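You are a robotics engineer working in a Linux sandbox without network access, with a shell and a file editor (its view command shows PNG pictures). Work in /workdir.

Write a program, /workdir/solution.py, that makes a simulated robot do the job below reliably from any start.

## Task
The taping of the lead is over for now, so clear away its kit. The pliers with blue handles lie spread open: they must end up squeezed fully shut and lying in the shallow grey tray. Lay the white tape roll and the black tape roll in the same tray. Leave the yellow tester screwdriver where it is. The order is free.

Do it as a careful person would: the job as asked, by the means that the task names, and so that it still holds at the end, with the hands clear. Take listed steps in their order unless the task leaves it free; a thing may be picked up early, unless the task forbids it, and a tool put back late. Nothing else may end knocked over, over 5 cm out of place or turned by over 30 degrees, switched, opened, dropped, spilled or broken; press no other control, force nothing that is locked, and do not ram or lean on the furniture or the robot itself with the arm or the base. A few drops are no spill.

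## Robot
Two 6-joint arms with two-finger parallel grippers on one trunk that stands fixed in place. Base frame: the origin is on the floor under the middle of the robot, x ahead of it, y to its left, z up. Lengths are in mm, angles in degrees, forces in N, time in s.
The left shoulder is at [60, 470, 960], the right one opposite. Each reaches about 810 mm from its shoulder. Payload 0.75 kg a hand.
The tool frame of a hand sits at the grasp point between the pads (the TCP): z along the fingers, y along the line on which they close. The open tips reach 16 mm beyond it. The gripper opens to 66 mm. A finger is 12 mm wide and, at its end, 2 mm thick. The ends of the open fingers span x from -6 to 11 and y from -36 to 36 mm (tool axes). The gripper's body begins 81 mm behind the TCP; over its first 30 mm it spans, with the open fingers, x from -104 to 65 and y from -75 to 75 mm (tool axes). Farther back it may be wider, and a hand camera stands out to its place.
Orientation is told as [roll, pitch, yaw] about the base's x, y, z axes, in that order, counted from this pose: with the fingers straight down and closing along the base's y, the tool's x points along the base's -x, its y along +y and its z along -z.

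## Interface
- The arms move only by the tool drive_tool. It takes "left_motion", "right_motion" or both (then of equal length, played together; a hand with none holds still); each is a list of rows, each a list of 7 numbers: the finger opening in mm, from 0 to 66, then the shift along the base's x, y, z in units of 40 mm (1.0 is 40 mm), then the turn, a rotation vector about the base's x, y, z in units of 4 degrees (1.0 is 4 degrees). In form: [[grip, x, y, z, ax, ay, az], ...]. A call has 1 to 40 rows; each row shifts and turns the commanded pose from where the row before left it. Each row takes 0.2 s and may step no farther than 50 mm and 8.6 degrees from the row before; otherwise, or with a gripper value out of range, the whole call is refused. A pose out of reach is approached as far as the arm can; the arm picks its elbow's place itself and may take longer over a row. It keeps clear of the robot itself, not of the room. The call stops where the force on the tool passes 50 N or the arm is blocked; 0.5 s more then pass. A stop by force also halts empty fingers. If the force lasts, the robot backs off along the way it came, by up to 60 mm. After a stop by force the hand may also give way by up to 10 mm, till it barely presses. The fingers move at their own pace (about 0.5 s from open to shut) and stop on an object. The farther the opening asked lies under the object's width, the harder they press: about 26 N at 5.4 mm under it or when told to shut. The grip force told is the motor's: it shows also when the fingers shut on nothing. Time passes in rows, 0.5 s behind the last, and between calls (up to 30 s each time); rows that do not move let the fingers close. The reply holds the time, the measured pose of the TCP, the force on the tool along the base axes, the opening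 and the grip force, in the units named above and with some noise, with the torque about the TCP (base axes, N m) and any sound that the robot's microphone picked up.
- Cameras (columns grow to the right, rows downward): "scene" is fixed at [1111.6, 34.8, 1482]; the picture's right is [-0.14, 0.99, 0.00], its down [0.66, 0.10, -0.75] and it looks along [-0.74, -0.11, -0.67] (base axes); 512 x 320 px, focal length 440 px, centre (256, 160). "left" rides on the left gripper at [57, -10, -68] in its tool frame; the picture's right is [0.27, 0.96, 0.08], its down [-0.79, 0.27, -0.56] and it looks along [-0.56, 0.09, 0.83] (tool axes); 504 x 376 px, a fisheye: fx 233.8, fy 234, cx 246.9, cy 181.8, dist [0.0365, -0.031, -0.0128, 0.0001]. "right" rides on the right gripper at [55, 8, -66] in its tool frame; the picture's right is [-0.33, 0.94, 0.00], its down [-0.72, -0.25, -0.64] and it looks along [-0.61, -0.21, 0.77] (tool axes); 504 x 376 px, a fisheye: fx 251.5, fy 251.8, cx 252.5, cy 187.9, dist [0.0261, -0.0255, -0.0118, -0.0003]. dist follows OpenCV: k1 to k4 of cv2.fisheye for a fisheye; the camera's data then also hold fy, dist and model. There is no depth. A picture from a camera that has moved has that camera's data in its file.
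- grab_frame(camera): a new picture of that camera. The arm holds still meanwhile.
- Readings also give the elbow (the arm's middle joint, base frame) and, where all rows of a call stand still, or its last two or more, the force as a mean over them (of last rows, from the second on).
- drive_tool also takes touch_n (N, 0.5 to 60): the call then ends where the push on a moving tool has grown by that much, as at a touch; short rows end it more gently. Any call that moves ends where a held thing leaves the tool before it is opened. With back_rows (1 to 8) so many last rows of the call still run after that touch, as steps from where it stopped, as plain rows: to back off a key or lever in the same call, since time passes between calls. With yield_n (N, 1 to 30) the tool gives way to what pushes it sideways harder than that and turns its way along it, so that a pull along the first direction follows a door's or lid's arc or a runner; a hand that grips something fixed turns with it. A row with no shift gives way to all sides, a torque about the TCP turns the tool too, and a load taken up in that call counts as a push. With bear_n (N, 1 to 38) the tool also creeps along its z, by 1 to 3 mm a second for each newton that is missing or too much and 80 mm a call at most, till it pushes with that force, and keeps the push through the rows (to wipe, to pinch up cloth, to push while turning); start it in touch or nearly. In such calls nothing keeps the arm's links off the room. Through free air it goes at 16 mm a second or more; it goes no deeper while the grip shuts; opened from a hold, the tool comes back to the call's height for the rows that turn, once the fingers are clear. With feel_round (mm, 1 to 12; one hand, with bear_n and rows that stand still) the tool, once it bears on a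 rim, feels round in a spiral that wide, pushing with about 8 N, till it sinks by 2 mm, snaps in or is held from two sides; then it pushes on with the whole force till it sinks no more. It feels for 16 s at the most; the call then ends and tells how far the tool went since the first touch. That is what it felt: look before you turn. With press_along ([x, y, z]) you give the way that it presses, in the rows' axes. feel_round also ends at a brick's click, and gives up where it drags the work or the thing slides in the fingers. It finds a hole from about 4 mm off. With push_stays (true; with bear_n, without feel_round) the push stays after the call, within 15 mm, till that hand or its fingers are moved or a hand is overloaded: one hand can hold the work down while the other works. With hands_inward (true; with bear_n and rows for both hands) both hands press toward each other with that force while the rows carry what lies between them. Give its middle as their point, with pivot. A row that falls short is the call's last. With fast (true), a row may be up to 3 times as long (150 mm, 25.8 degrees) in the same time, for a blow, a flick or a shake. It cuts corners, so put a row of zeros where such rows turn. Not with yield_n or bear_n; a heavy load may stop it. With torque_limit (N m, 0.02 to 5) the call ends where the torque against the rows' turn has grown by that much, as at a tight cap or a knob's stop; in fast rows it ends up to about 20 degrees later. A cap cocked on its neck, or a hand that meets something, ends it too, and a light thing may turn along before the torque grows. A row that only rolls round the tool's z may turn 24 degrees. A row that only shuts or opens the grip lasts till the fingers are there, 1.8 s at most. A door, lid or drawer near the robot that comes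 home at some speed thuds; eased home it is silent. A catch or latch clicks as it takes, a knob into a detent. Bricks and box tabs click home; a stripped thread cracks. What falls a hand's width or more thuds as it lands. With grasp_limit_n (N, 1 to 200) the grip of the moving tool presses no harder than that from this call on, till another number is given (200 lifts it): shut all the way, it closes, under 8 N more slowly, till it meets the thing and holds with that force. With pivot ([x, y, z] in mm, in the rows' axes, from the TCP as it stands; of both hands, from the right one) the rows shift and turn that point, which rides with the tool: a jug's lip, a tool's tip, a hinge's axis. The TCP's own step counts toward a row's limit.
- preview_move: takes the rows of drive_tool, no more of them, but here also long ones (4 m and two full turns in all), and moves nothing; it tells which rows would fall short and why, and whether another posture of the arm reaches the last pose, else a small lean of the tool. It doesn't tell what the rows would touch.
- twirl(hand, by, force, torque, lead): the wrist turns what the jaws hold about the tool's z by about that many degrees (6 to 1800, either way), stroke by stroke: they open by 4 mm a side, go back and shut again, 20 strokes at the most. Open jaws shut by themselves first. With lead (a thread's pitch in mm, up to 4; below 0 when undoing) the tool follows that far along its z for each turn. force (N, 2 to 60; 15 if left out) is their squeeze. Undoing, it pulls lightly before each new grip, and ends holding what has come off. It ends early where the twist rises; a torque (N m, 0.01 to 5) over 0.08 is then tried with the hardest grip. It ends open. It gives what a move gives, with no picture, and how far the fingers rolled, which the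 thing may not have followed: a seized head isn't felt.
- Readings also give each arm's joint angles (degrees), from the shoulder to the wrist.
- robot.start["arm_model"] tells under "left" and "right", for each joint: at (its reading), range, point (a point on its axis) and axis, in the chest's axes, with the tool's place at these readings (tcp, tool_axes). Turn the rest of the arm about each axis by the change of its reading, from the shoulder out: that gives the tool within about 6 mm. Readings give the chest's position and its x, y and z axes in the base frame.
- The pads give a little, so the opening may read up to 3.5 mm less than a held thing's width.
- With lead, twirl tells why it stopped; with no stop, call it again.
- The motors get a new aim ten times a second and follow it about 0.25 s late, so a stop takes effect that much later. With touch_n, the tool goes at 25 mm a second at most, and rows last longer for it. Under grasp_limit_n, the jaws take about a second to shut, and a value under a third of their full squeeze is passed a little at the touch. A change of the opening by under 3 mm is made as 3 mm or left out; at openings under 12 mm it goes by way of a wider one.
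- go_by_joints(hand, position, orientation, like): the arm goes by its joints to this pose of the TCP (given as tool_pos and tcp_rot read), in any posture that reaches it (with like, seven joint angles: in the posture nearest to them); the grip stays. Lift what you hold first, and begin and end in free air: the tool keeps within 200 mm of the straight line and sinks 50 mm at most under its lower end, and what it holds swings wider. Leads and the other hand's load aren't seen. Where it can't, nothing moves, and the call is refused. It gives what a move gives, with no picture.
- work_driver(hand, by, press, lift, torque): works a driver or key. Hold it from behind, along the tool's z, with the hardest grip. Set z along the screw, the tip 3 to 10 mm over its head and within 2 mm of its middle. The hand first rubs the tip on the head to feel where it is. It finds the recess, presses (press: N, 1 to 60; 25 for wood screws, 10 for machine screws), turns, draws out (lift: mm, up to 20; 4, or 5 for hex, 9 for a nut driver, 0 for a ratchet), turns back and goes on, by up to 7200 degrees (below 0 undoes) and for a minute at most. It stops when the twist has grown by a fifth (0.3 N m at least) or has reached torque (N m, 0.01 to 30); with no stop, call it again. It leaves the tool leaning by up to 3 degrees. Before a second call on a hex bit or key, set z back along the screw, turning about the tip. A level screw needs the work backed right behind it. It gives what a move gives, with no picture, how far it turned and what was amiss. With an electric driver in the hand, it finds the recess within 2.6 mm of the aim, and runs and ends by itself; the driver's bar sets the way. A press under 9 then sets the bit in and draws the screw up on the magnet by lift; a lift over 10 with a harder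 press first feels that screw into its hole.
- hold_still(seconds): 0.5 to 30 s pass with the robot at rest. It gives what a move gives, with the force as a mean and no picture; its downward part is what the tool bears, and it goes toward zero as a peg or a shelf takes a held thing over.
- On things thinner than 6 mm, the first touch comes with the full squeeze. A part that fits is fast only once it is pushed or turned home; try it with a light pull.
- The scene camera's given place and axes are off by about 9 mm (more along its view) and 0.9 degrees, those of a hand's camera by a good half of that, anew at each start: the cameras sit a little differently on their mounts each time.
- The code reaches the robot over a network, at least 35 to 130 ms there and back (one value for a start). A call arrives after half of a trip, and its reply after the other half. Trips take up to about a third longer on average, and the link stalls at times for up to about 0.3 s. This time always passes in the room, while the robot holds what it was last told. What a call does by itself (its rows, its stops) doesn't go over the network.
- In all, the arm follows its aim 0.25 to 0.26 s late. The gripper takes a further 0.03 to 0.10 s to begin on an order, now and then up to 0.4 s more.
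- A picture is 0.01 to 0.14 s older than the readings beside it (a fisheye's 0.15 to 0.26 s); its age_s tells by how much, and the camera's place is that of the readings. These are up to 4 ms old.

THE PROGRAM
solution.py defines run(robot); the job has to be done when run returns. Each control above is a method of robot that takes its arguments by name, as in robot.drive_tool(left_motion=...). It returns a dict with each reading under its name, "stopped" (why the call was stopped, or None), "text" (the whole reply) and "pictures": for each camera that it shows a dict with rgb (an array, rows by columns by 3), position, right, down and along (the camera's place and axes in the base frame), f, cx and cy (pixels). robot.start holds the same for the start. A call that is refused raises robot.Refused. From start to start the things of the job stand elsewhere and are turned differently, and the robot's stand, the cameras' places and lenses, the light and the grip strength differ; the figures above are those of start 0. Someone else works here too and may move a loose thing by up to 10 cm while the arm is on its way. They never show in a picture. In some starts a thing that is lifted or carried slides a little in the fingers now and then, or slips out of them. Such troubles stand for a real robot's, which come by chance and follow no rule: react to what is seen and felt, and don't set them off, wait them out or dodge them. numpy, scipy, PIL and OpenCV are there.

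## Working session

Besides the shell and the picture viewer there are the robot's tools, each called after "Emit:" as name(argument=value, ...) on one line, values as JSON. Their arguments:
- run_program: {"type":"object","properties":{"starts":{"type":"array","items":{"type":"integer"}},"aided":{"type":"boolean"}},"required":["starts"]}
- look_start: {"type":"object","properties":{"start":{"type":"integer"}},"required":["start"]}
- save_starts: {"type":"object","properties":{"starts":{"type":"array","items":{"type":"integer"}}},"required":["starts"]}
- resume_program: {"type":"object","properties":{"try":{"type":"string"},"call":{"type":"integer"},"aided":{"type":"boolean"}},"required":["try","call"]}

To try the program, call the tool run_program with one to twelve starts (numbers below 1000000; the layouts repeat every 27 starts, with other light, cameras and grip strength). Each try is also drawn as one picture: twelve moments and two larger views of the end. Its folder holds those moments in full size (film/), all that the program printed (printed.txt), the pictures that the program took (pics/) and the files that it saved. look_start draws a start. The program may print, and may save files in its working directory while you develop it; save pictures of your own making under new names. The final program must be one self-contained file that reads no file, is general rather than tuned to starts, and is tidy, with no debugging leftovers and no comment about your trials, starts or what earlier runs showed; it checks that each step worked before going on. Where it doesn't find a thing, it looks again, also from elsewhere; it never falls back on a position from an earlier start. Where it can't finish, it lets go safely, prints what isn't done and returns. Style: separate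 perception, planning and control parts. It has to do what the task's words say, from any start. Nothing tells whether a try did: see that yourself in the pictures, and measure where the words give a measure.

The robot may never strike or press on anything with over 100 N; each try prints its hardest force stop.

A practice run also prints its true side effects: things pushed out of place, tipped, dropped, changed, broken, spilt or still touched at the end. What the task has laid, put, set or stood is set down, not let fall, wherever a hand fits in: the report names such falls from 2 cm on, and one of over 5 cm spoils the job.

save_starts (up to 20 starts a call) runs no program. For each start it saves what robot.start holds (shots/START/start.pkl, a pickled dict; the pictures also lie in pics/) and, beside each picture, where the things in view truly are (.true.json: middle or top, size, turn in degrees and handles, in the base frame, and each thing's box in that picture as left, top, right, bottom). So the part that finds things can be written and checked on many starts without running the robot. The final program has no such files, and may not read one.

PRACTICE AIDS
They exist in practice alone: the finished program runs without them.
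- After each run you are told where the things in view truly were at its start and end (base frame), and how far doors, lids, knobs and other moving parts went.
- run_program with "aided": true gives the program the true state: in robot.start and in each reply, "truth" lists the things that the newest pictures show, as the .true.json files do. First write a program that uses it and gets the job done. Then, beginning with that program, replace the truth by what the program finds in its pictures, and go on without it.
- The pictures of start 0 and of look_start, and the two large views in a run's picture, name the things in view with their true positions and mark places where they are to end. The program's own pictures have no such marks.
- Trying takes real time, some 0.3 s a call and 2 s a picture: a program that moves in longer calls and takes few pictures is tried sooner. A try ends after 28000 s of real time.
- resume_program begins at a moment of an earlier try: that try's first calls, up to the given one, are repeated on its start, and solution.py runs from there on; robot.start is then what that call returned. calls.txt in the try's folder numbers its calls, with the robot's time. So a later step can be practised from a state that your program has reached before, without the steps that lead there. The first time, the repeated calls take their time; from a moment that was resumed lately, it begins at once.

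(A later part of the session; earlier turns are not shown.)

```bash
cd /workdir && wc -l src/*.py && cat src/a_head.py src/e_plan.py
```

```text
   67 src/a_head.py
  185 src/b_view.py
  149 src/c_bench.py
  522 src/d_things.py
  415 src/e_plan.py
  174 src/f_control.py
  339 src/g_job.py
 1851 total
"""Clear away the taping kit: squeeze the pliers shut, lay them and both tape rolls in the tray.

The file has four parts: perception (pictures to things), planning (things to hand poses),
control (hand poses to robot calls) and the job that ties them together.
Lengths are in mm, angles in degrees, forces in N, all in the base frame unless told otherwise.
"""
from copy import copy
from dataclasses import dataclass, replace
from itertools import combinations, product

import cv2
import numpy as np
from scipy import ndimage
from scipy.optimize import least_squares
from scipy.spatial import cKDTree
from scipy.spatial.transform import Rotation

HANDS = ("left", "right")
UP = np.array([0.0, 0.0, 1.0])
LEVEL = (0.0, 0.0)
FINGERS_DOWN = np.diag([-1.0, 1.0, -1.0])
FULL_OPENING = 66.0
TIP_REACH = 16.0


def turn(axis, angle):
    """Rotation matrix (or a stack of them) about the axis 'x', 'y' or 'z'."""
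    angle = np.radians(angle)
    i = "xyz".index(axis)
    j, k = (i + 1) % 3, (i + 2) % 3
    matrix = np.zeros(np.shape(angle) + (3, 3))
    matrix[..., i, i] = 1.0
    matrix[..., j, j] = matrix[..., k, k] = np.cos(angle)
    matrix[..., k, j] = np.sin(angle)
    matrix[..., j, k] = -np.sin(angle)
    return matrix


def from_rotvec(vector):
    return Rotation.from_rotvec(vector, degrees=True).as_matrix()


def to_rotvec(matrix):
    return Rotation.from_matrix(matrix).as_rotvec(degrees=True)


def wrap(angle, period=360.0):
    return (angle + period / 2) % period - period / 2


def length(vector):
    return np.linalg.norm(vector, axis=-1)


def bearing(vector):
    return np.degrees(np.arctan2(vector[..., 1], vector[..., 0]))


def heading(angle):
    """Level unit vector (x, y) at this bearing."""
    return np.stack([np.cos(np.radians(angle)), np.sin(np.radians(angle))], axis=-1)


def at_height(xy, z):
    xy = np.asarray(xy, float)[..., :2]
    return np.concatenate([xy, np.broadcast_to(z, xy.shape[:-1])[..., None]], axis=-1)

# ======================================================================================
# Planning
# ======================================================================================

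CARRY_HEIGHT = 38.0     # of a carried thing's underside over the bench: well over the tray's rim
RELAY_COST = 8.0        # of putting a thing down on the way, for the other arm to take over
# The gripper's body in the tool frame.
HAND_BODY = np.array([*product((-25, 25), (-75, -40, 0, 40, 75), (-81, -111)),
                      *product((-104, -65), (-28, 28), (-81, -130))], float)


def beyond(value, limit, unit):
    """A cost that grows with the square of how far a value passes its limit."""
    return (np.maximum(value - limit, 0.0) / unit) ** 2


class Kinematics:
    """One arm with its elbow up. Its joints: swing, shoulder lift, elbow bend and the wrist's three."""

    TOOL_ON_STRAIGHT_WRIST = turn("y", 90.0)

    def __init__(self, model, chest):
        shoulder, elbow, wrist = np.array(model["point"])[[1, 3, 5]]
        self.shoulder = shoulder + chest
        self.upper, self.fore = length(elbow - shoulder), length(wrist - elbow)
        self.hand = length(model["tcp"] - wrist)

    def wrist(self, position, rotation):
        """The wrist's middle, from the shoulder."""
        return position - self.hand * rotation[..., 2] - self.shoulder

    def joints(self, position, rotation):
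        wrist = self.wrist(position, rotation)
        span = length(wrist)
        at_shoulder, at_wrist = (np.degrees(np.arccos(np.clip((a * a + span ** 2 - b * b) / (2 * a * span), -1, 1)))
                                 for a, b in ((self.upper, self.fore), (self.fore, self.upper)))
        swing, rise = bearing(wrist), np.degrees(np.arcsin(wrist[..., 2] / span))
        bent = turn("y", rise - at_wrist) @ turn("z", -swing) @ rotation @ self.TOOL_ON_STRAIGHT_WRIST.T
        return np.stack([swing, rise + at_shoulder, at_shoulder + at_wrist,
                         np.degrees(np.arctan2(bent[..., 1, 0], -bent[..., 2, 0])),
                         np.degrees(np.arccos(np.clip(bent[..., 0, 0], -1, 1))),
                         np.degrees(np.arctan2(bent[..., 0, 1], bent[..., 0, 2]))], axis=-1)

    def pose(self, joints):
        upper = turn("z", joints[0]) @ turn("y", -joints[1])
        fore = upper @ turn("y", joints[2])
        tool = fore @ turn("x", joints[3]) @ turn("y", joints[4]) @ turn("x", joints[5])
        position = self.shoulder + self.upper * upper[:, 0] + self.fore * fore[:, 0] + self.hand * tool[:, 0]
        return position, tool @ self.TOOL_ON_STRAIGHT_WRIST

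    def strain(self, position, rotation):
        """0 for an easy pose, more near full stretch, a straight wrist or a joint's end; inf past them."""
        swing, lift, bend, roll, pitch, twist = np.moveaxis(self.joints(position, rotation), -1, 0)
        spare = self.upper + self.fore - length(self.wrist(position, rotation))
        cost = (beyond(-spare, -45, 15) + beyond(-pitch, -28, 8) + beyond(-lift, -18, 5)
                + beyond(abs(roll), 35, 20) + beyond(abs(twist), 120, 30) + (twist / 200) ** 2)
        possible = ((spare > 9) & (lift > 12) & (bend < 155) & (pitch > 12) & (pitch < 120)
                    & (abs(swing) < 120) & (abs(roll) < 85) & (abs(twist) < 167))
        return np.where(possible, cost, np.inf)

    def way(self, start, end, shares, loaded=False):
        """Poses between two: round the shoulder, at an even climb, never through the twist's dead end.

        A loaded hand turns its tilt along with its twist, which keeps the load level.
        """
        order = "ZXY" if loaded else "XYZ"

        def unfold(position, rotation):
            wrist = self.wrist(position, rotation)
            local = Rotation.from_matrix(turn("z", -bearing(wrist)) @ rotation @ FINGERS_DOWN)
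            return np.r_[bearing(wrist), length(wrist[:2]), position[2], local.as_euler(order, degrees=True)]

        first, last = unfold(*start), unfold(*end)
        swing, radius, z, *angles = (first + np.outer(shares, last - first)).T
        local = Rotation.from_euler(order, np.transpose(angles), degrees=True)
        rotations = turn("z", swing) @ local.as_matrix() @ FINGERS_DOWN
        xy = self.shoulder[:2] + radius[:, None] * heading(swing) + self.hand * rotations[:, :2, 2]
        return at_height(xy, z), rotations


@dataclass(frozen=True)
class Hold:
    """The tool's pose in the frame of the thing that it holds."""
    offset: np.ndarray
    rotation: np.ndarray

    @classmethod
    def astride(cls, thing, place, twist, pitch):
        """The pads on both sides of a place along the thing, with the fingertips on the ground."""
        rotation = turn("z", twist) @ turn("y", -pitch) @ FINGERS_DOWN
        height = -np.min(FINGER_OUTLINE[2:4] @ rotation[2])
        depth = (thing.height / 2 - height - PAD_MIDDLE * rotation[2, 0]) / rotation[2, 2]
        return cls(at_height([place, 0.0, 0.0] - rotation @ [PAD_MIDDLE, 0.0, depth], height), rotation)

    @classmethod
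    def of(cls, thing, position, rotation):
        return cls((position - thing.middle) @ thing.attitude, thing.attitude.T @ rotation)

    def pose(self, middle, yaw, lean=LEVEL):
        attitude = from_rotvec([*lean, 0.0]) @ turn("z", yaw)
        return middle + attitude @ self.offset, attitude @ self.rotation

    def heeled(self, angle):
        """Stands in for this hold where the thing is tipped about its length by this angle."""
        return Hold(turn("x", angle) @ self.offset, turn("x", angle) @ self.rotation)

    def carried(self, thing, position, rotation):
        """The thing where it is when the tool has this pose."""
        attitude = rotation @ self.rotation.T
        return thing.posed(position - attitude @ self.offset, attitude)


class Surroundings:
    """What a hand has to keep off: the tray's walls, other things, unknown clutter, the robot's own deck."""

    STEP, REACH = 2.0, 600.0
    CLUTTER_HEIGHT = 75.0
    DECK_FRONT, DECK_TOP = 100.0, -40.0     # from a shoulder

    def __init__(self, workplace, thing, views=()):
        self.tray = tray = workplace.tray
        self.bench = tray.middle[2]
        self.grid = level_grid((tray.middle + thing.middle) / 2, self.REACH, self.STEP, self.bench)
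        room = tray.room(self.grid)
        low = (np.abs(room + tray.WALL / 2) < tray.WALL / 2 + 0.5) | self._covered_by(workplace.others(thing.name))
        self.low_gap = self._gap_to(low)
        bare, compared = bare_bench(views, self.grid)
        self.bare = (bare | (self._gap_to(self._covered_by([thing])) < 18)) & (room < 0)
        explained = self.bare | (self.low_gap < 18) | (room > 0)
        self.clutter_gap = self._gap_to(ndimage.binary_opening(compared & ~explained, iterations=6))

    def _covered_by(self, things):
        mask = np.zeros(self.grid.shape[:2], np.uint8)
        for thing in things:
            for centre, radius in zip(*thing.discs()):
                cv2.circle(mask, self._cells(centre).tolist(), round(radius / self.STEP), 1, -1)
        return mask > 0

    def _gap_to(self, mask):
        return self.STEP * np.minimum(cv2.distanceTransform((~mask).astype(np.uint8), cv2.DIST_L2, 5), len(mask))

    def _cells(self, points):
        cells = np.rint((points[..., :2] - self.grid[0, 0, :2]) / self.STEP).astype(int)
        return np.clip(cells, 0, len(self.grid) - 1)

    def read(self, chart, points):
        cells = self._cells(points)
        return chart[cells[..., 1], cells[..., 0]]

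    def hand_cost(self, arm, position, rotation, opening):
        """How tightly the hand fits at these poses; inf if the tray's wall stands between the fingers."""
        camera = arm.eye.seat - 8 * arm.eye.seat_axes[2] + 16 * np.vstack([np.eye(3), -np.eye(3)])
        shape = np.vstack([finger_corners(opening, -1), finger_corners(opening, 1), camera, HAND_BODY])
        points = position[:, None] + shape @ np.swapaxes(rotation, -1, -2)
        height = points[..., 2] - self.bench
        from_deck = points - arm.kinematics.shoulder - [self.DECK_FRONT, 0.0, self.DECK_TOP]
        low = np.maximum(self.read(self.low_gap, points), 2 * (height - self.tray.height))
        clutter = np.maximum(self.read(self.clutter_gap, points), height - self.CLUTTER_HEIGHT)
        deck = from_deck[..., [0, 2]].max(axis=-1)
        cost = (beyond(-low.min(axis=1), -12, 2) + beyond(-deck.min(axis=1), -15, 2)
                + beyond(-clutter.min(axis=1), -15, 5) + 0.5 * np.sum(np.minimum(low, clutter) < 1, axis=1)
                + beyond(-height[:, -len(camera) - len(HAND_BODY):].min(axis=1), -22, 3))
        return np.where(self._astride_wall(position, rotation, opening), np.inf, cost)

    def _astride_wall(self, position, rotation, opening):
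        tips = np.array([position + rotation @ [PAD_MIDDLE, side * (opening / 2 + 1), TIP_REACH] for side in (-1, 1)])
        room = self.tray.room(tips)
        return ((room.min(axis=0) < 0) & (room.max(axis=0) > -self.tray.WALL)
                & (tips[..., 2].max(axis=0) < self.bench + self.tray.height - 6))

    def tray_places(self, step):
        ticks = [np.arange(-(half // step), half // step + 1) * step for half in self.tray.size / 2 - 25]
        local = at_height(np.array(list(product(*ticks))), self.tray.WALL)
        return self.tray.middle + local @ turn("z", self.tray.yaw).T

    def tray_spots(self, thing):
        """Places and turns in which the thing lies free in the tray, and how tight each is."""
        yaws = self.tray.yaw + np.arange(0, 360, 15 if isinstance(thing, Roll) else 5)
        return self._spots(thing, self.tray_places(6), yaws, np.minimum(self.low_gap, self.tray.room(self.grid)), 4)

    def bench_spots(self, thing):
        """The same for bare bench, where a thing can be put down on its way."""
        gap = np.minimum(self.low_gap, self._gap_to(~ndimage.binary_closing(self.bare, iterations=5)))
        return self._spots(thing, self.grid[::8, ::8][gap[::8, ::8] > 30], thing.yaw + np.arange(0, 360, 15), gap, 10)

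    def _spots(self, thing, middles, yaws, gap, least):
        turned, radii = footprints(thing, yaws)
        room = np.array([np.min(self.read(gap, middles[:, None] + discs) - radii, axis=1) for discs in turned])
        which_yaw, which_middle = np.nonzero(room > least)
        return middles[which_middle], yaws[which_yaw], beyond(-room[room > least], -least - 12, 3)


def footprints(thing, yaws):
    """The thing's discs, from its middle, at each of these turns; and their radii."""
    centres, radii = thing.posed(np.zeros(3), np.eye(3)).discs()
    return centres @ np.swapaxes(turn("z", yaws), -1, -2), radii


def as_held(thing):
    """The thing as it is once the fingers have closed on it."""
    return replace(thing, spread=0.0) if isinstance(thing, Pliers) else thing


def grip_width(thing):
    """About what the fingers read when they hold the thing."""
    return 2 * thing.radius if isinstance(thing, Roll) else 38 * thing.scale


def release_opening(width):
    return min(width + 10.0, FULL_OPENING)


def cheapest(arm, poses, costs, surroundings, opening):
    """The best of these poses of the hand: its whole cost and its index."""
    positions, rotations = poses
    costs = costs + np.maximum(arm.strain(positions, rotations), arm.strain(positions + CARRY_HEIGHT * UP, rotations))
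    order = np.argsort(costs)
    best = (np.inf, None)
    for batch in np.array_split(order, 1 + len(order) // 600):
        if len(batch) == 0 or costs[batch[0]] >= best[0]:
            break
        totals = costs[batch] + surroundings.hand_cost(arm, positions[batch], rotations[batch], opening)
        if totals.min() < best[0]:
            best = (totals.min(), batch[totals.argmin()])
    return best


@dataclass(frozen=True)
class Transfer:
    cost: float
    arm: "Arm"
    hold: Hold = None
    pick_yaw: float = 0.0
    opening: float = FULL_OPENING
    goal: Thing = None
    kind: str = "to tray"       # or "relay" or "slide"


def awkwardness(pitch):
    return (pitch / 15) ** 2


def roll_costs(arm, places, surroundings):
    """How hard it is for the arm to lay a roll at each of these places."""
    roll = Roll(name="white roll", middle=places[0])
    costs = []
    for pitch, yaw in product((0, 15, 25, 35), range(0, 360, 20)):
        position, rotation = Hold.astride(roll, 0.0, 0, pitch).pose(places, np.full(len(places), yaw))
        costs.append(awkwardness(pitch) + arm.strain(position, rotation)
                     + surroundings.hand_cost(arm, position, rotation, release_opening(grip_width(roll))))
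    room = surroundings.read(surroundings.low_gap, places) - roll.radius
    return np.min(costs, axis=0) + beyond(-room, -16, 3)


def leaving_room(thing, later_arms, arms, surroundings):
    """The spots in the tray, each dearer by how hard it leaves it for the arms that are yet to bring a roll."""
    middles, yaws, costs = surroundings.tray_spots(thing)
    places = surroundings.tray_places(12)
    discs, radii = footprints(thing, yaws)
    gaps = np.array([np.min(length((discs[:, ::3] + middles[:, None] - place)[..., :2]) - radii[::3], axis=1)
                     for place in places]) - Roll.USUAL_RADIUS
    between = beyond(-length(places[:, None] - places), -2 * Roll.USUAL_RADIUS - 22, 4)
    direct = {arm: roll_costs(arm, places, surroundings) for arm in arms}
    otherwise = np.minimum(np.min(list(direct.values()), axis=0), 100.0) + RELAY_COST
    total = np.zeros_like(gaps)
    for count, arm in enumerate(later_arms):
        if count:
            total = np.array([np.min(total + row[:, None], axis=0) for row in between])
        total += np.minimum(direct[arm], otherwise)[:, None] + beyond(-gaps, -24, 4)
    extra = total.min(axis=0)
    return middles, yaws, costs + extra - extra.min(initial=np.inf)


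def grips_at(arm, thing, place, twists, opening, surroundings):
    """The ways to take the thing at a place along it, as transfers without a goal; the easiest first."""
    yaws = np.arange(0.0, 360.0, 10.0) if isinstance(thing, Roll) else np.array([thing.yaw])
    found = []
    for twist, pitch in product(twists, range(-25, 45, 5)):
        hold = Hold.astride(thing, place, twist, pitch)
        positions, rotations = hold.pose(thing.middle, yaws, thing.lean)
        cant = np.degrees(np.arcsin(rotations[:, 2, 1]))
        costs = awkwardness(pitch) + abs(wrap(twist)) / 90 + (wrap(twist, 180) / 25) ** 2 + (cant / 3) ** 2
        cost, best = cheapest(arm, (positions, rotations), costs, surroundings, opening)
        if cost < np.inf:
            found.append(Transfer(cost, arm, hold, yaws[best], opening))
    return sorted(found, key=lambda grip: grip.cost)


def lifting_grips(arm, thing, surroundings):
    if isinstance(thing, Roll):
        return grips_at(arm, thing, 0.0, [0], FULL_OPENING, surroundings)
    opening = grip_width(thing) + 16.0 if thing.is_shut else FULL_OPENING
    return grips_at(arm, thing, thing.waist, [0, 180], opening, surroundings)


def grip_cost(arm, thing, surroundings):
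    return min((grip.cost for grip in lifting_grips(arm, thing, surroundings)), default=np.inf)


def plan_transfer(arm, thing, spots, surroundings):
    """The easiest way for this arm to bring the thing to one of the spots; its cost is inf if there is none.

    Pliers may be laid heeled over a little, which lengthens the reach.
    """
    middles, yaws, costs = spots
    heels = [0] if isinstance(thing, Roll) else [0, 5, -5, 10, -10]
    best = Transfer(np.inf, arm)
    for heel, grip in product(heels, lifting_grips(arm, thing, surroundings)):
        cost, hold = grip.cost + (heel / 4) ** 2, grip.hold
        if cost >= best.cost:
            continue
        cost, spot = cheapest(arm, hold.heeled(heel).pose(middles, yaws), cost + costs,
                              surroundings, release_opening(grip_width(thing)))
        if cost >= best.cost:
            continue
        goal = as_held(thing).posed(middles[spot], turn("z", yaws[spot]) @ turn("x", heel))
        height = surroundings.bench + CARRY_HEIGHT
        way = arm.kinematics.way(hold.pose(at_height(thing.middle, height), grip.pick_yaw),
                                 hold.pose(at_height(goal.middle, height), goal.yaw, goal.lean),
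                                 np.linspace(0.1, 0.9, 9), loaded=True)
        cost += np.mean(arm.strain(*way) + surroundings.hand_cost(arm, *way, grip_width(thing)))
        if cost < best.cost:
            best = replace(grip, cost=cost, goal=goal)
    return best


def handy_for(arm, thing, spots):
    """The spots, each dearer by how hard it is for this arm to reach the thing there."""
    middles, yaws, costs = spots
    twists = (0, 90, 180, 270) if isinstance(thing, Roll) else (0, 180)
    strains = [arm.strain(*Hold.astride(thing, thing.waist, twist, pitch).pose(middles, yaws)) + awkwardness(pitch)
               for twist, pitch in product(twists, (0, 15, -15))]
    return middles, yaws, costs + np.min(strains, axis=0)


def plan_relay(first, second, thing, surroundings):
    """The first arm's part in bringing the thing to the tray by way of a spot that both arms reach."""
    spots = handy_for(second, thing, surroundings.bench_spots(as_held(thing)))
    plan = plan_transfer(first, thing, spots, surroundings)
    if plan.cost == np.inf:
        return plan
    rest = plan_transfer(second, replace(plan.goal, lean=LEVEL), surroundings.tray_spots(plan.goal), surroundings)
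    return replace(plan, cost=plan.cost + rest.cost + RELAY_COST, kind="relay")


def plan_slide(arm, pliers, surroundings):
    """Take the pliers by their head, and draw them a short way to where their handles are easy to grip."""
    middles, yaws, costs = handy_for(arm, pliers, surroundings.bench_spots(pliers))
    change = length((middles - pliers.middle)[:, :2]) + np.abs(wrap(yaws - pliers.yaw))
    near = (change > 25.0) & (change < 110.0)
    middles, yaws, costs = middles[near], yaws[near], (costs + change / 30.0)[near]
    twists = [flip + slant for flip in (0, 180) for slant in range(-40, 50, 10)]
    best = Transfer(np.inf, arm)
    for grip in grips_at(arm, pliers, pliers.head, twists, 56.0, surroundings)[:30]:
        cost, spot = cheapest(arm, grip.hold.pose(middles, yaws), grip.cost + costs, surroundings, 44.0)
        if cost < best.cost:
            best = replace(grip, cost=cost, goal=replace(pliers, middle=middles[spot], yaw=yaws[spot]), kind="slide")
    return best


def meeting_place(arms, tray):
    """A place ahead of the robot, as far from one shoulder as from the other."""
    middle = np.mean([arm.kinematics.shoulder for arm in arms], axis=0)
    return at_height(middle + [290.0, 0.0, 0.0], tray.middle[2])


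def renew_goal(arm, hold, goal, surroundings):
    """The best spot in the tray for the thing as it is held, close to the old goal if that will do."""
    middles, yaws, costs = surroundings.tray_spots(goal)
    change = 0.15 * (length((middles - goal.middle)[:, :2]) + np.abs(wrap(yaws - goal.yaw)))
    poses = hold.pose(middles, yaws, goal.lean)
    _, best = cheapest(arm, poses, costs + change, surroundings, release_opening(arm.width))
    return goal if best is None else replace(goal, middle=middles[best], yaw=yaws[best])


def viewing_pose(arm, target, height, swing):
    """A pose from which the hand's camera has the target in clear sight, swung so many mm to the side."""
    away = target - arm.kinematics.shoulder
    distance = length(away[:2])
    direction = bearing(away) + np.degrees(swing / distance)
    radii, pitches = np.array(list(product(range(200, 700, 10), range(-20, 25, 5)))).T
    positions = at_height(arm.kinematics.shoulder[:2] + radii[:, None] * heading(direction), target[2] + height)
    rotations = turn("z", direction) @ turn("y", -pitches) @ FINGERS_DOWN
    sight = np.einsum("nij,ni->nj", rotations, target - positions) - arm.eye.seat
    off_fingers = np.degrees(np.arctan2(-sight[:, 0], sight[:, 2]))
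    cost = (arm.strain(positions, rotations) + ((off_fingers - 17) / 6) ** 2 + (pitches / 12) ** 2
            + beyond(arm.kinematics.shoulder[0] - positions[:, 0], -190, 15))
    return positions[cost.argmin()], rotations[cost.argmin()]


def arm_balls(kinematics, position, rotation):
    """Balls that cover an arm and its hand: their centres and radii."""
    swing, lift = kinematics.joints(position, rotation)[:2]
    elbow = kinematics.shoulder + kinematics.upper * (turn("z", swing) @ turn("y", -lift))[:, 0]
    corners = [kinematics.shoulder - 40 * UP, elbow, position - kinematics.hand * rotation[:, 2],
               position - 25 * rotation[:, 2]]
    links = np.vstack([np.linspace(a, b, 10) for a, b in zip(corners, corners[1:])])
    body = position + HAND_BODY @ rotation.T
    return np.vstack([links, body]), np.r_[np.full(len(links), 45.0), np.full(len(body), 25.0)]


def resting_pose(kinematics, height, eye, watched):
    """A pose close to the shoulder in which the arm hides the least of the watched points from eye."""
    outward = np.sign(kinematics.shoulder[1])
    poses = [(at_height(kinematics.shoulder[:2] + radius * heading(outward * swing), height),
              turn("z", outward * swing) @ FINGERS_DOWN)
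             for radius, swing in ((230, 10), (230, 35), (230, -15), (380, 10), (380, 35))]

    def hidden(pose):
        centres, radii = arm_balls(kinematics, *pose)
        return render_balls(centres, radii + 30.0, eye, watched, 10.0).mean()

    return min(poses, key=lambda pose: round(hidden(pose), 2))
```

```bash
cd /workdir && cat src/g_job.py
```

```text
# ======================================================================================
# The job
# ======================================================================================

KIT = ("pliers", "white roll", "black roll")
FAR_VIEW, NEAR_VIEW = 230.0, 170.0      # heights of the TCP over the bench
HOVER = 30.0                            # height of the fingertips for the last look before a grip
WORK_REACH = 520.0                      # how far from the middle of the work things are sought


class Setback(Exception):
    """A step didn't work; the hand is empty, and the job goes on from a new look."""
    TRIES = 1       # how many of a thing's tries it uses up


class NotFound(Setback):
    """A search of the whole workplace came to nothing."""
    TRIES = 4


class Job:
    def __init__(self, robot):
        self.robot = robot
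        bench = min(robot.start[f"{name}_tool_pos"][2] for name in HANDS) - FAR_VIEW
        self.arms = [Arm(robot, name, bench) for name in HANDS]
        self.out_working = set(self.arms)
        self.workplace = Workplace()
        self.scene = self.without_arms(robot.start["pictures"]["scene"])
        self.doubted = set()

    # ---- Looking ----------------------------------------------------------------------

    @property
    def bench(self):
        return min((arm.eye for arm in self.arms), key=lambda eye: eye.bench_doubt).bench

    @property
    def work_middle(self):
        """The tray's place or, till that is known, the point that the scene camera is aimed at."""
        if self.workplace.tray:
            return self.workplace.tray.middle
        return self.scene.position + self.scene.axes[2] * (self.bench - self.scene.position[2]) / self.scene.axes[2, 2]

    def without_arms(self, picture):
        view = View(picture)
        for arm in self.arms:
            view = view.without(*arm_balls(arm.kinematics, arm.position, arm.rotation))
        return view

    def make_way(self, worker=None):
        """Bring the arms to rest, except the one that is to work."""
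        for arm in self.arms:
            if arm in self.out_working and arm is not worker:
                arm.rise_to(NEAR_VIEW)
                height = max(self.bench + FAR_VIEW + 20.0, arm.kinematics.shoulder[2] + 60.0)
                watched = level_grid(self.work_middle, 300.0, 50.0, self.bench)
                arm.move(*resting_pose(arm.kinematics, height, self.scene.position, watched), within=20.0)
        self.out_working = {worker}

    def nearest_arm(self, place):
        return min(self.arms, key=lambda arm: arm.distance_to(place))

    def arm_for(self, place):
        """The arm that serves the tray if it reaches this place too, else the one nearest to it."""
        arm = self.nearest_arm(self.workplace.tray.middle)
        return arm if arm.distance_to(place) < 630.0 else self.nearest_arm(place)

    def view(self, arm, place, height, swing):
        """Look at a place with a hand's camera."""
        self.make_way(arm)
        if arm.eye.bench_doubt > 30.0 and self.workplace.tray:
            arm.eye.bench, arm.eye.bench_doubt = self.bench, 10.0
        arm.rise_to(NEAR_VIEW - 50.0)
        arm.opening = FULL_OPENING
        arm.move(*viewing_pose(arm, at_height(place, arm.eye.bench), height, swing), within=15.0)
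        view = arm.look()
        if self.workplace.tray:
            self.workplace.follow_tray(view, search=self.workplace.tray.room(place) > 0)
        return view

    def places_to_look(self, name):
        """Where the named thing or the tray may be, the likeliest place first."""
        yield from self.likeliest(name)
        self.make_way()
        scene = self.without_arms(self.robot.grab_frame(camera="scene")["pictures"]["scene"])
        yield from self.hints(scene, name)[:2]
        around = self.work_middle + at_height(260.0 * heading(np.array([90, -90, 135, -135, 45, -45, 180, 0])), 0.0)
        yield from filter(self.can_view, [self.work_middle, *around])

    def likeliest(self, name):
        """The place where it was last seen, as a list that is empty if it never was."""
        known = self.workplace.things.get(name)
        return [known.middle] if known else self.hints(self.scene, name)[:1]

    def hints(self, scene, name):
        """Places where a picture of the scene camera seems to show the named thing or the tray."""
        near = at_height(self.work_middle, self.bench)
        if name == "tray":
            found = [find_tray(scene, near, WORK_REACH)]
        else:
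            found = [thing for thing in find_thing(scene, name, near, WORK_REACH) if thing.is_likely(scene)]
        return [thing.middle for thing in found if thing and self.can_view(thing.middle)]

    def can_view(self, place):
        arm = self.nearest_arm(place)
        return (arm.distance_to(place) < 800.0 and place[0] > arm.kinematics.shoulder[0] + 100.0
                and length((place - self.work_middle)[:2]) < WORK_REACH)

    def locate_tray(self):
        for place in self.places_to_look("tray"):
            arm = self.nearest_arm(place)
            views = [self.view(arm, place, FAR_VIEW, swing) for swing in (-40.0, 40.0)]
            if arm.eye.knows_bench and self.workplace.measure_tray(views, place):
                return
        raise NotFound("the tray wasn't found")

    def locate(self, name):
        """Get two good views of the thing; returns the arm that took them."""
        for place in self.places_to_look(name):
            arm = self.arm_for(place)
            if self.examine(arm, name, place):
                return arm
        raise NotFound("not found")

    def examine(self, arm, name, place):
        first = self.view(arm, place, FAR_VIEW, -35.0)
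        thing = self.workplace.follow(name, [first], place)
        place, height = (thing.middle, NEAR_VIEW) if thing and self.can_view(thing.middle) else (place, FAR_VIEW)
        return self.workplace.follow(name, [first, self.view(arm, place, height, 35.0)], place)

    def check_tray(self, arm):
        """Look again at the tray and at all that ought to lie in it."""
        workplace = self.workplace
        unseen = [thing.name for thing in workplace.things.values() if workplace.in_tray(thing)]
        views = [self.view(arm, workplace.tray.middle, NEAR_VIEW, -45.0)]
        for swing in (15.0, 75.0, -75.0):
            views.append(self.view(arm, workplace.tray.middle, NEAR_VIEW, swing))
            unseen = [name for name in unseen
                      if not (workplace.follow(name, views, workplace.tray.middle) and workplace.is_stowed(name))]
            if not unseen:
                return
        for name in unseen:
            workplace.lose(workplace.things[name])

    # ---- Handling ---------------------------------------------------------------------

    def choose_transfer(self, viewer, name):
        """The easiest of: either arm straight to the tray, or one arm to where the other takes over.

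        Pliers whose handles are hard to get at are first slid to a better place.
        """
        workplace = self.workplace
        thing = workplace.things[name]
        surroundings = Surroundings(workplace, thing, viewer.eye.views)
        grip_costs = {arm: grip_cost(arm, thing, surroundings) for arm in self.arms}
        if name == "pliers" and not thing.propped and not workplace.in_tray(thing):
            slide = plan_slide(self.nearest_arm(thing.middle), thing, surroundings)
            if slide.cost + RELAY_COST < min(grip_costs.values()):
                return slide
        later_arms = [self.arm_for(place) for roll in self.left_over() if roll not in (name, "pliers")
                      for place in self.likeliest(roll)]
        spots = leaving_room(as_held(thing), later_arms, self.arms, surroundings)
        plans = [plan_transfer(arm, thing, spots, surroundings) for arm in self.arms]
        second, first = sorted(self.arms, key=lambda arm: arm.distance_to(workplace.tray.middle))
        if min(plan.cost for plan in plans) > grip_costs[first] + 2 * RELAY_COST:
            for swing in (-40.0, 40.0):
                self.view(viewer, meeting_place(self.arms, workplace.tray), NEAR_VIEW, swing)
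            plans.append(plan_relay(first, second, thing, Surroundings(workplace, thing, viewer.eye.views)))
        best = min(plans, key=lambda plan: plan.cost + (plan.arm is not viewer))
        if best.cost == np.inf:
            raise Setback("no arm can bring it to the tray")
        return best

    def reach_for(self, plan, name):
        """Bring the open fingers down beside the thing, with an eye on it; returns how far short they rest."""
        arm, workplace = plan.arm, self.workplace
        planned = thing = workplace.things[name]

        def hover(height):
            """The last stretch down runs along the fingers, so that they sweep no more room than they fill."""
            return position + HOVER * rotation[:, 2] / rotation[2, 2] + (height - HOVER) * UP

        position, rotation = plan.hold.pose(thing.middle, plan.pick_yaw, thing.lean)
        arm.opening = plan.opening
        arm.move(hover(arm.position[2] - position[2]), rotation, within=20.0)
        for height, within in [(80.0, 8.0)] + 3 * [(HOVER, 1.5)]:
            if not arm.move(hover(height), rotation, pace=20.0, within=within):
                raise Setback("the arm was stopped on its way down")
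            seen = workplace.follow(name, [arm.eye.views[-1], arm.look()], thing.middle)
            thing = seen or thing
            if thing.distance_to(planned) > 25.0 or not seen and self.doubt_once(name, "close look"):
                raise Setback("no longer where it was seen")
            position, rotation = plan.hold.pose(thing.middle, plan.pick_yaw + thing.yaw - planned.yaw, planned.lean)
            if height == HOVER and length(np.cross(position - arm.position, rotation[:, 2])) < 2.0:
                break
        above = arm.lower(position, rotation, past=4.0) if thing.propped else arm.lower(position, rotation)
        if above > thing.height / 2:
            raise Setback("the fingers didn't come to rest beside it")
        return above

    def doubt_once(self, *matter):
        """True the first time only: a doubtful step is done over once, and then taken as it comes."""
        is_new = matter not in self.doubted
        self.doubted.add(matter)
        return is_new

    def grip(self, plan, name):
        """Close the fingers with their whole force, which also squeezes the pliers shut; returns the load."""
        is_shallow = self.reach_for(plan, name) > 4.0
        arm, thing = plan.arm, self.workplace.things[name]
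        self.workplace.lose(as_held(thing))
        arm.set_fingers(0.0)
        if abs(arm.width - grip_width(thing)) > 12.0 or is_shallow and self.doubt_once(name, "grip"):
            self.let_go(arm)
            raise Setback("no firm grip")
        if isinstance(thing, Roll):
            return replace(thing, yaw=plan.pick_yaw)
        view = arm.look()
        seen = fit_thing([view], self.workplace.laid_flat(as_held(thing), view.bench))
        return replace(as_held(seen if seen.is_sure and not thing.propped else thing), scale=thing.scale)

    def feel_load(self, arm, load, hold):
        """Note where the load is now, and make sure that the fingers still have it."""
        self.workplace.lose(hold.carried(load, arm.position, arm.rotation))
        if abs(arm.width - grip_width(load)) > 12.0:
            arm.set_fingers(0.0)
        if not arm.holds_something:
            arm.rise_to(NEAR_VIEW - 50.0)
            raise Setback("slipped out of the fingers")

    def carry(self, plan, load):
        """Lift the load and bring it over its goal, looking after each leg; returns the plan as it then stands."""
        arm, hold, goal, workplace = plan.arm, plan.hold, plan.goal, self.workplace
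        load = hold.carried(load, arm.position, arm.rotation)
        pose = hold.pose(at_height(load.middle, arm.eye.bench + CARRY_HEIGHT), load.yaw)
        for _ in range(12):
            arm.move(*pose, pace=16.0, within=3.0)
            self.feel_load(arm, load, hold)
            view = arm.look(hold.carried(load, arm.position, arm.rotation))
            load = hold.carried(load, arm.position, arm.rotation)
            if isinstance(load, Pliers):
                seen = as_held(fit_thing([view], load, hinges=view.rotation[None, :2, 1]))
                if seen.is_sure and seen.distance_to(load) > 10.0:
                    load, hold = seen, Hold.of(seen, arm.position, arm.rotation)
            if plan.kind == "to tray":
                tray = workplace.tray
                workplace.follow_tray(view.without(*load.hull()), search=workplace.in_tray(load))
                goal = renew_goal(arm, hold, goal.taken_along(tray, workplace.tray), Surroundings(workplace, load))
            pose = hold.pose(at_height(goal.middle, view.bench + CARRY_HEIGHT), goal.yaw, goal.lean)
            shift, spin = length(pose[0] - arm.position), length(to_rotvec(pose[1] @ arm.rotation.T))
            if shift < 10.0 and spin < 6.0:
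                break
            legs = np.ceil(max(shift / 130.0, spin / 70.0))
            pose = [part[0] for part in arm.kinematics.way((arm.position, arm.rotation), pose, [1 / legs], loaded=True)]
        arm.move(*pose, pace=16.0, within=3.0)
        self.feel_load(arm, load, hold)
        return replace(plan, hold=hold, goal=goal)

    def set_down(self, plan, load):
        """Lower the load till it is borne; False if that is so high up that it must rest on something."""
        arm, goal = plan.arm, plan.goal
        ground = self.workplace.laid_flat(goal, arm.eye.bench).middle
        above = arm.lower(*plan.hold.pose(ground, goal.yaw, goal.lean))
        self.feel_load(arm, load, plan.hold)
        return above < (18.0 if isinstance(load, Pliers) else 12.0)

    def deliver(self, plan, load):
        """Lay the load at its goal or, if something lies in the way there, back where it came from."""
        arm = plan.arm
        plan = self.carry(replace(plan, hold=Hold.of(load, arm.position, arm.rotation)), load)
        if not self.set_down(plan, load) and self.doubt_once(load.name, "landing"):
            self.set_down(self.carry(replace(plan, goal=load, kind="relay"), load), load)
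        self.let_go(arm)

    def slide(self, plan, name):
        arm, goal = plan.arm, plan.goal
        self.reach_for(plan, name)
        arm.set_fingers(0.0)
        hold = Hold.of(self.workplace.things[name], arm.position, arm.rotation)
        pose = hold.pose(at_height(goal.middle, arm.eye.bench + 2.0), goal.yaw)
        arm.move(*pose, pace=10.0, within=10.0)
        arm.lower(pose[0] - 10.0 * UP, pose[1])
        self.workplace.lose(goal)
        self.let_go(arm)

    @staticmethod
    def let_go(arm):
        arm.set_fingers(release_opening(arm.width))
        arm.rise_to(60.0, pace=10.0)

    def stow(self, name):
        """One try at bringing the thing to the tray, or at least nearer to it."""
        viewer = self.locate(name)
        if self.workplace.is_stowed(name):
            return
        plan = self.choose_transfer(viewer, name)
        if plan.arm is not viewer and not self.examine(plan.arm, name, self.workplace.things[name].middle):
            raise Setback("no longer where it was seen")
        if plan.kind == "slide":
            self.slide(plan, name)
        else:
            self.deliver(plan, self.grip(plan, name))
        if plan.kind == "to tray":
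            self.check_tray(plan.arm)

    def left_over(self):
        return [name for name in KIT if not self.workplace.is_stowed(name)]

    def work(self):
        self.locate_tray()
        tries = dict.fromkeys(KIT, 8)
        while names := [name for name in self.left_over() if tries[name] > 0]:
            try:
                self.stow(names[0])
                tries[names[0]] -= 1
            except Setback as setback:
                print(f"{names[0]}: {setback}")
                tries[names[0]] -= setback.TRIES
        if self.left_over():
            self.check_tray(self.nearest_arm(self.workplace.tray.middle))

    def wind_up(self):
        """Set down whatever is still held, and bring the hands clear."""
        for arm in self.arms:
            if arm.holds_something:
                arm.lower(at_height(arm.position, arm.eye.bench + TIP_REACH), arm.rotation)
                self.let_go(arm)
        self.make_way()


def run(robot):
    job = Job(robot)
    for stage in (job.work, job.wind_up):
        try:
            stage()
        except (Setback, robot.Refused) as trouble:
            print(f"Can't go on: {trouble}")
    left_over = job.left_over()
    print("Not done: " + ", ".join(left_over) if left_over else "The shut pliers and both rolls lie in the tray.")
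```

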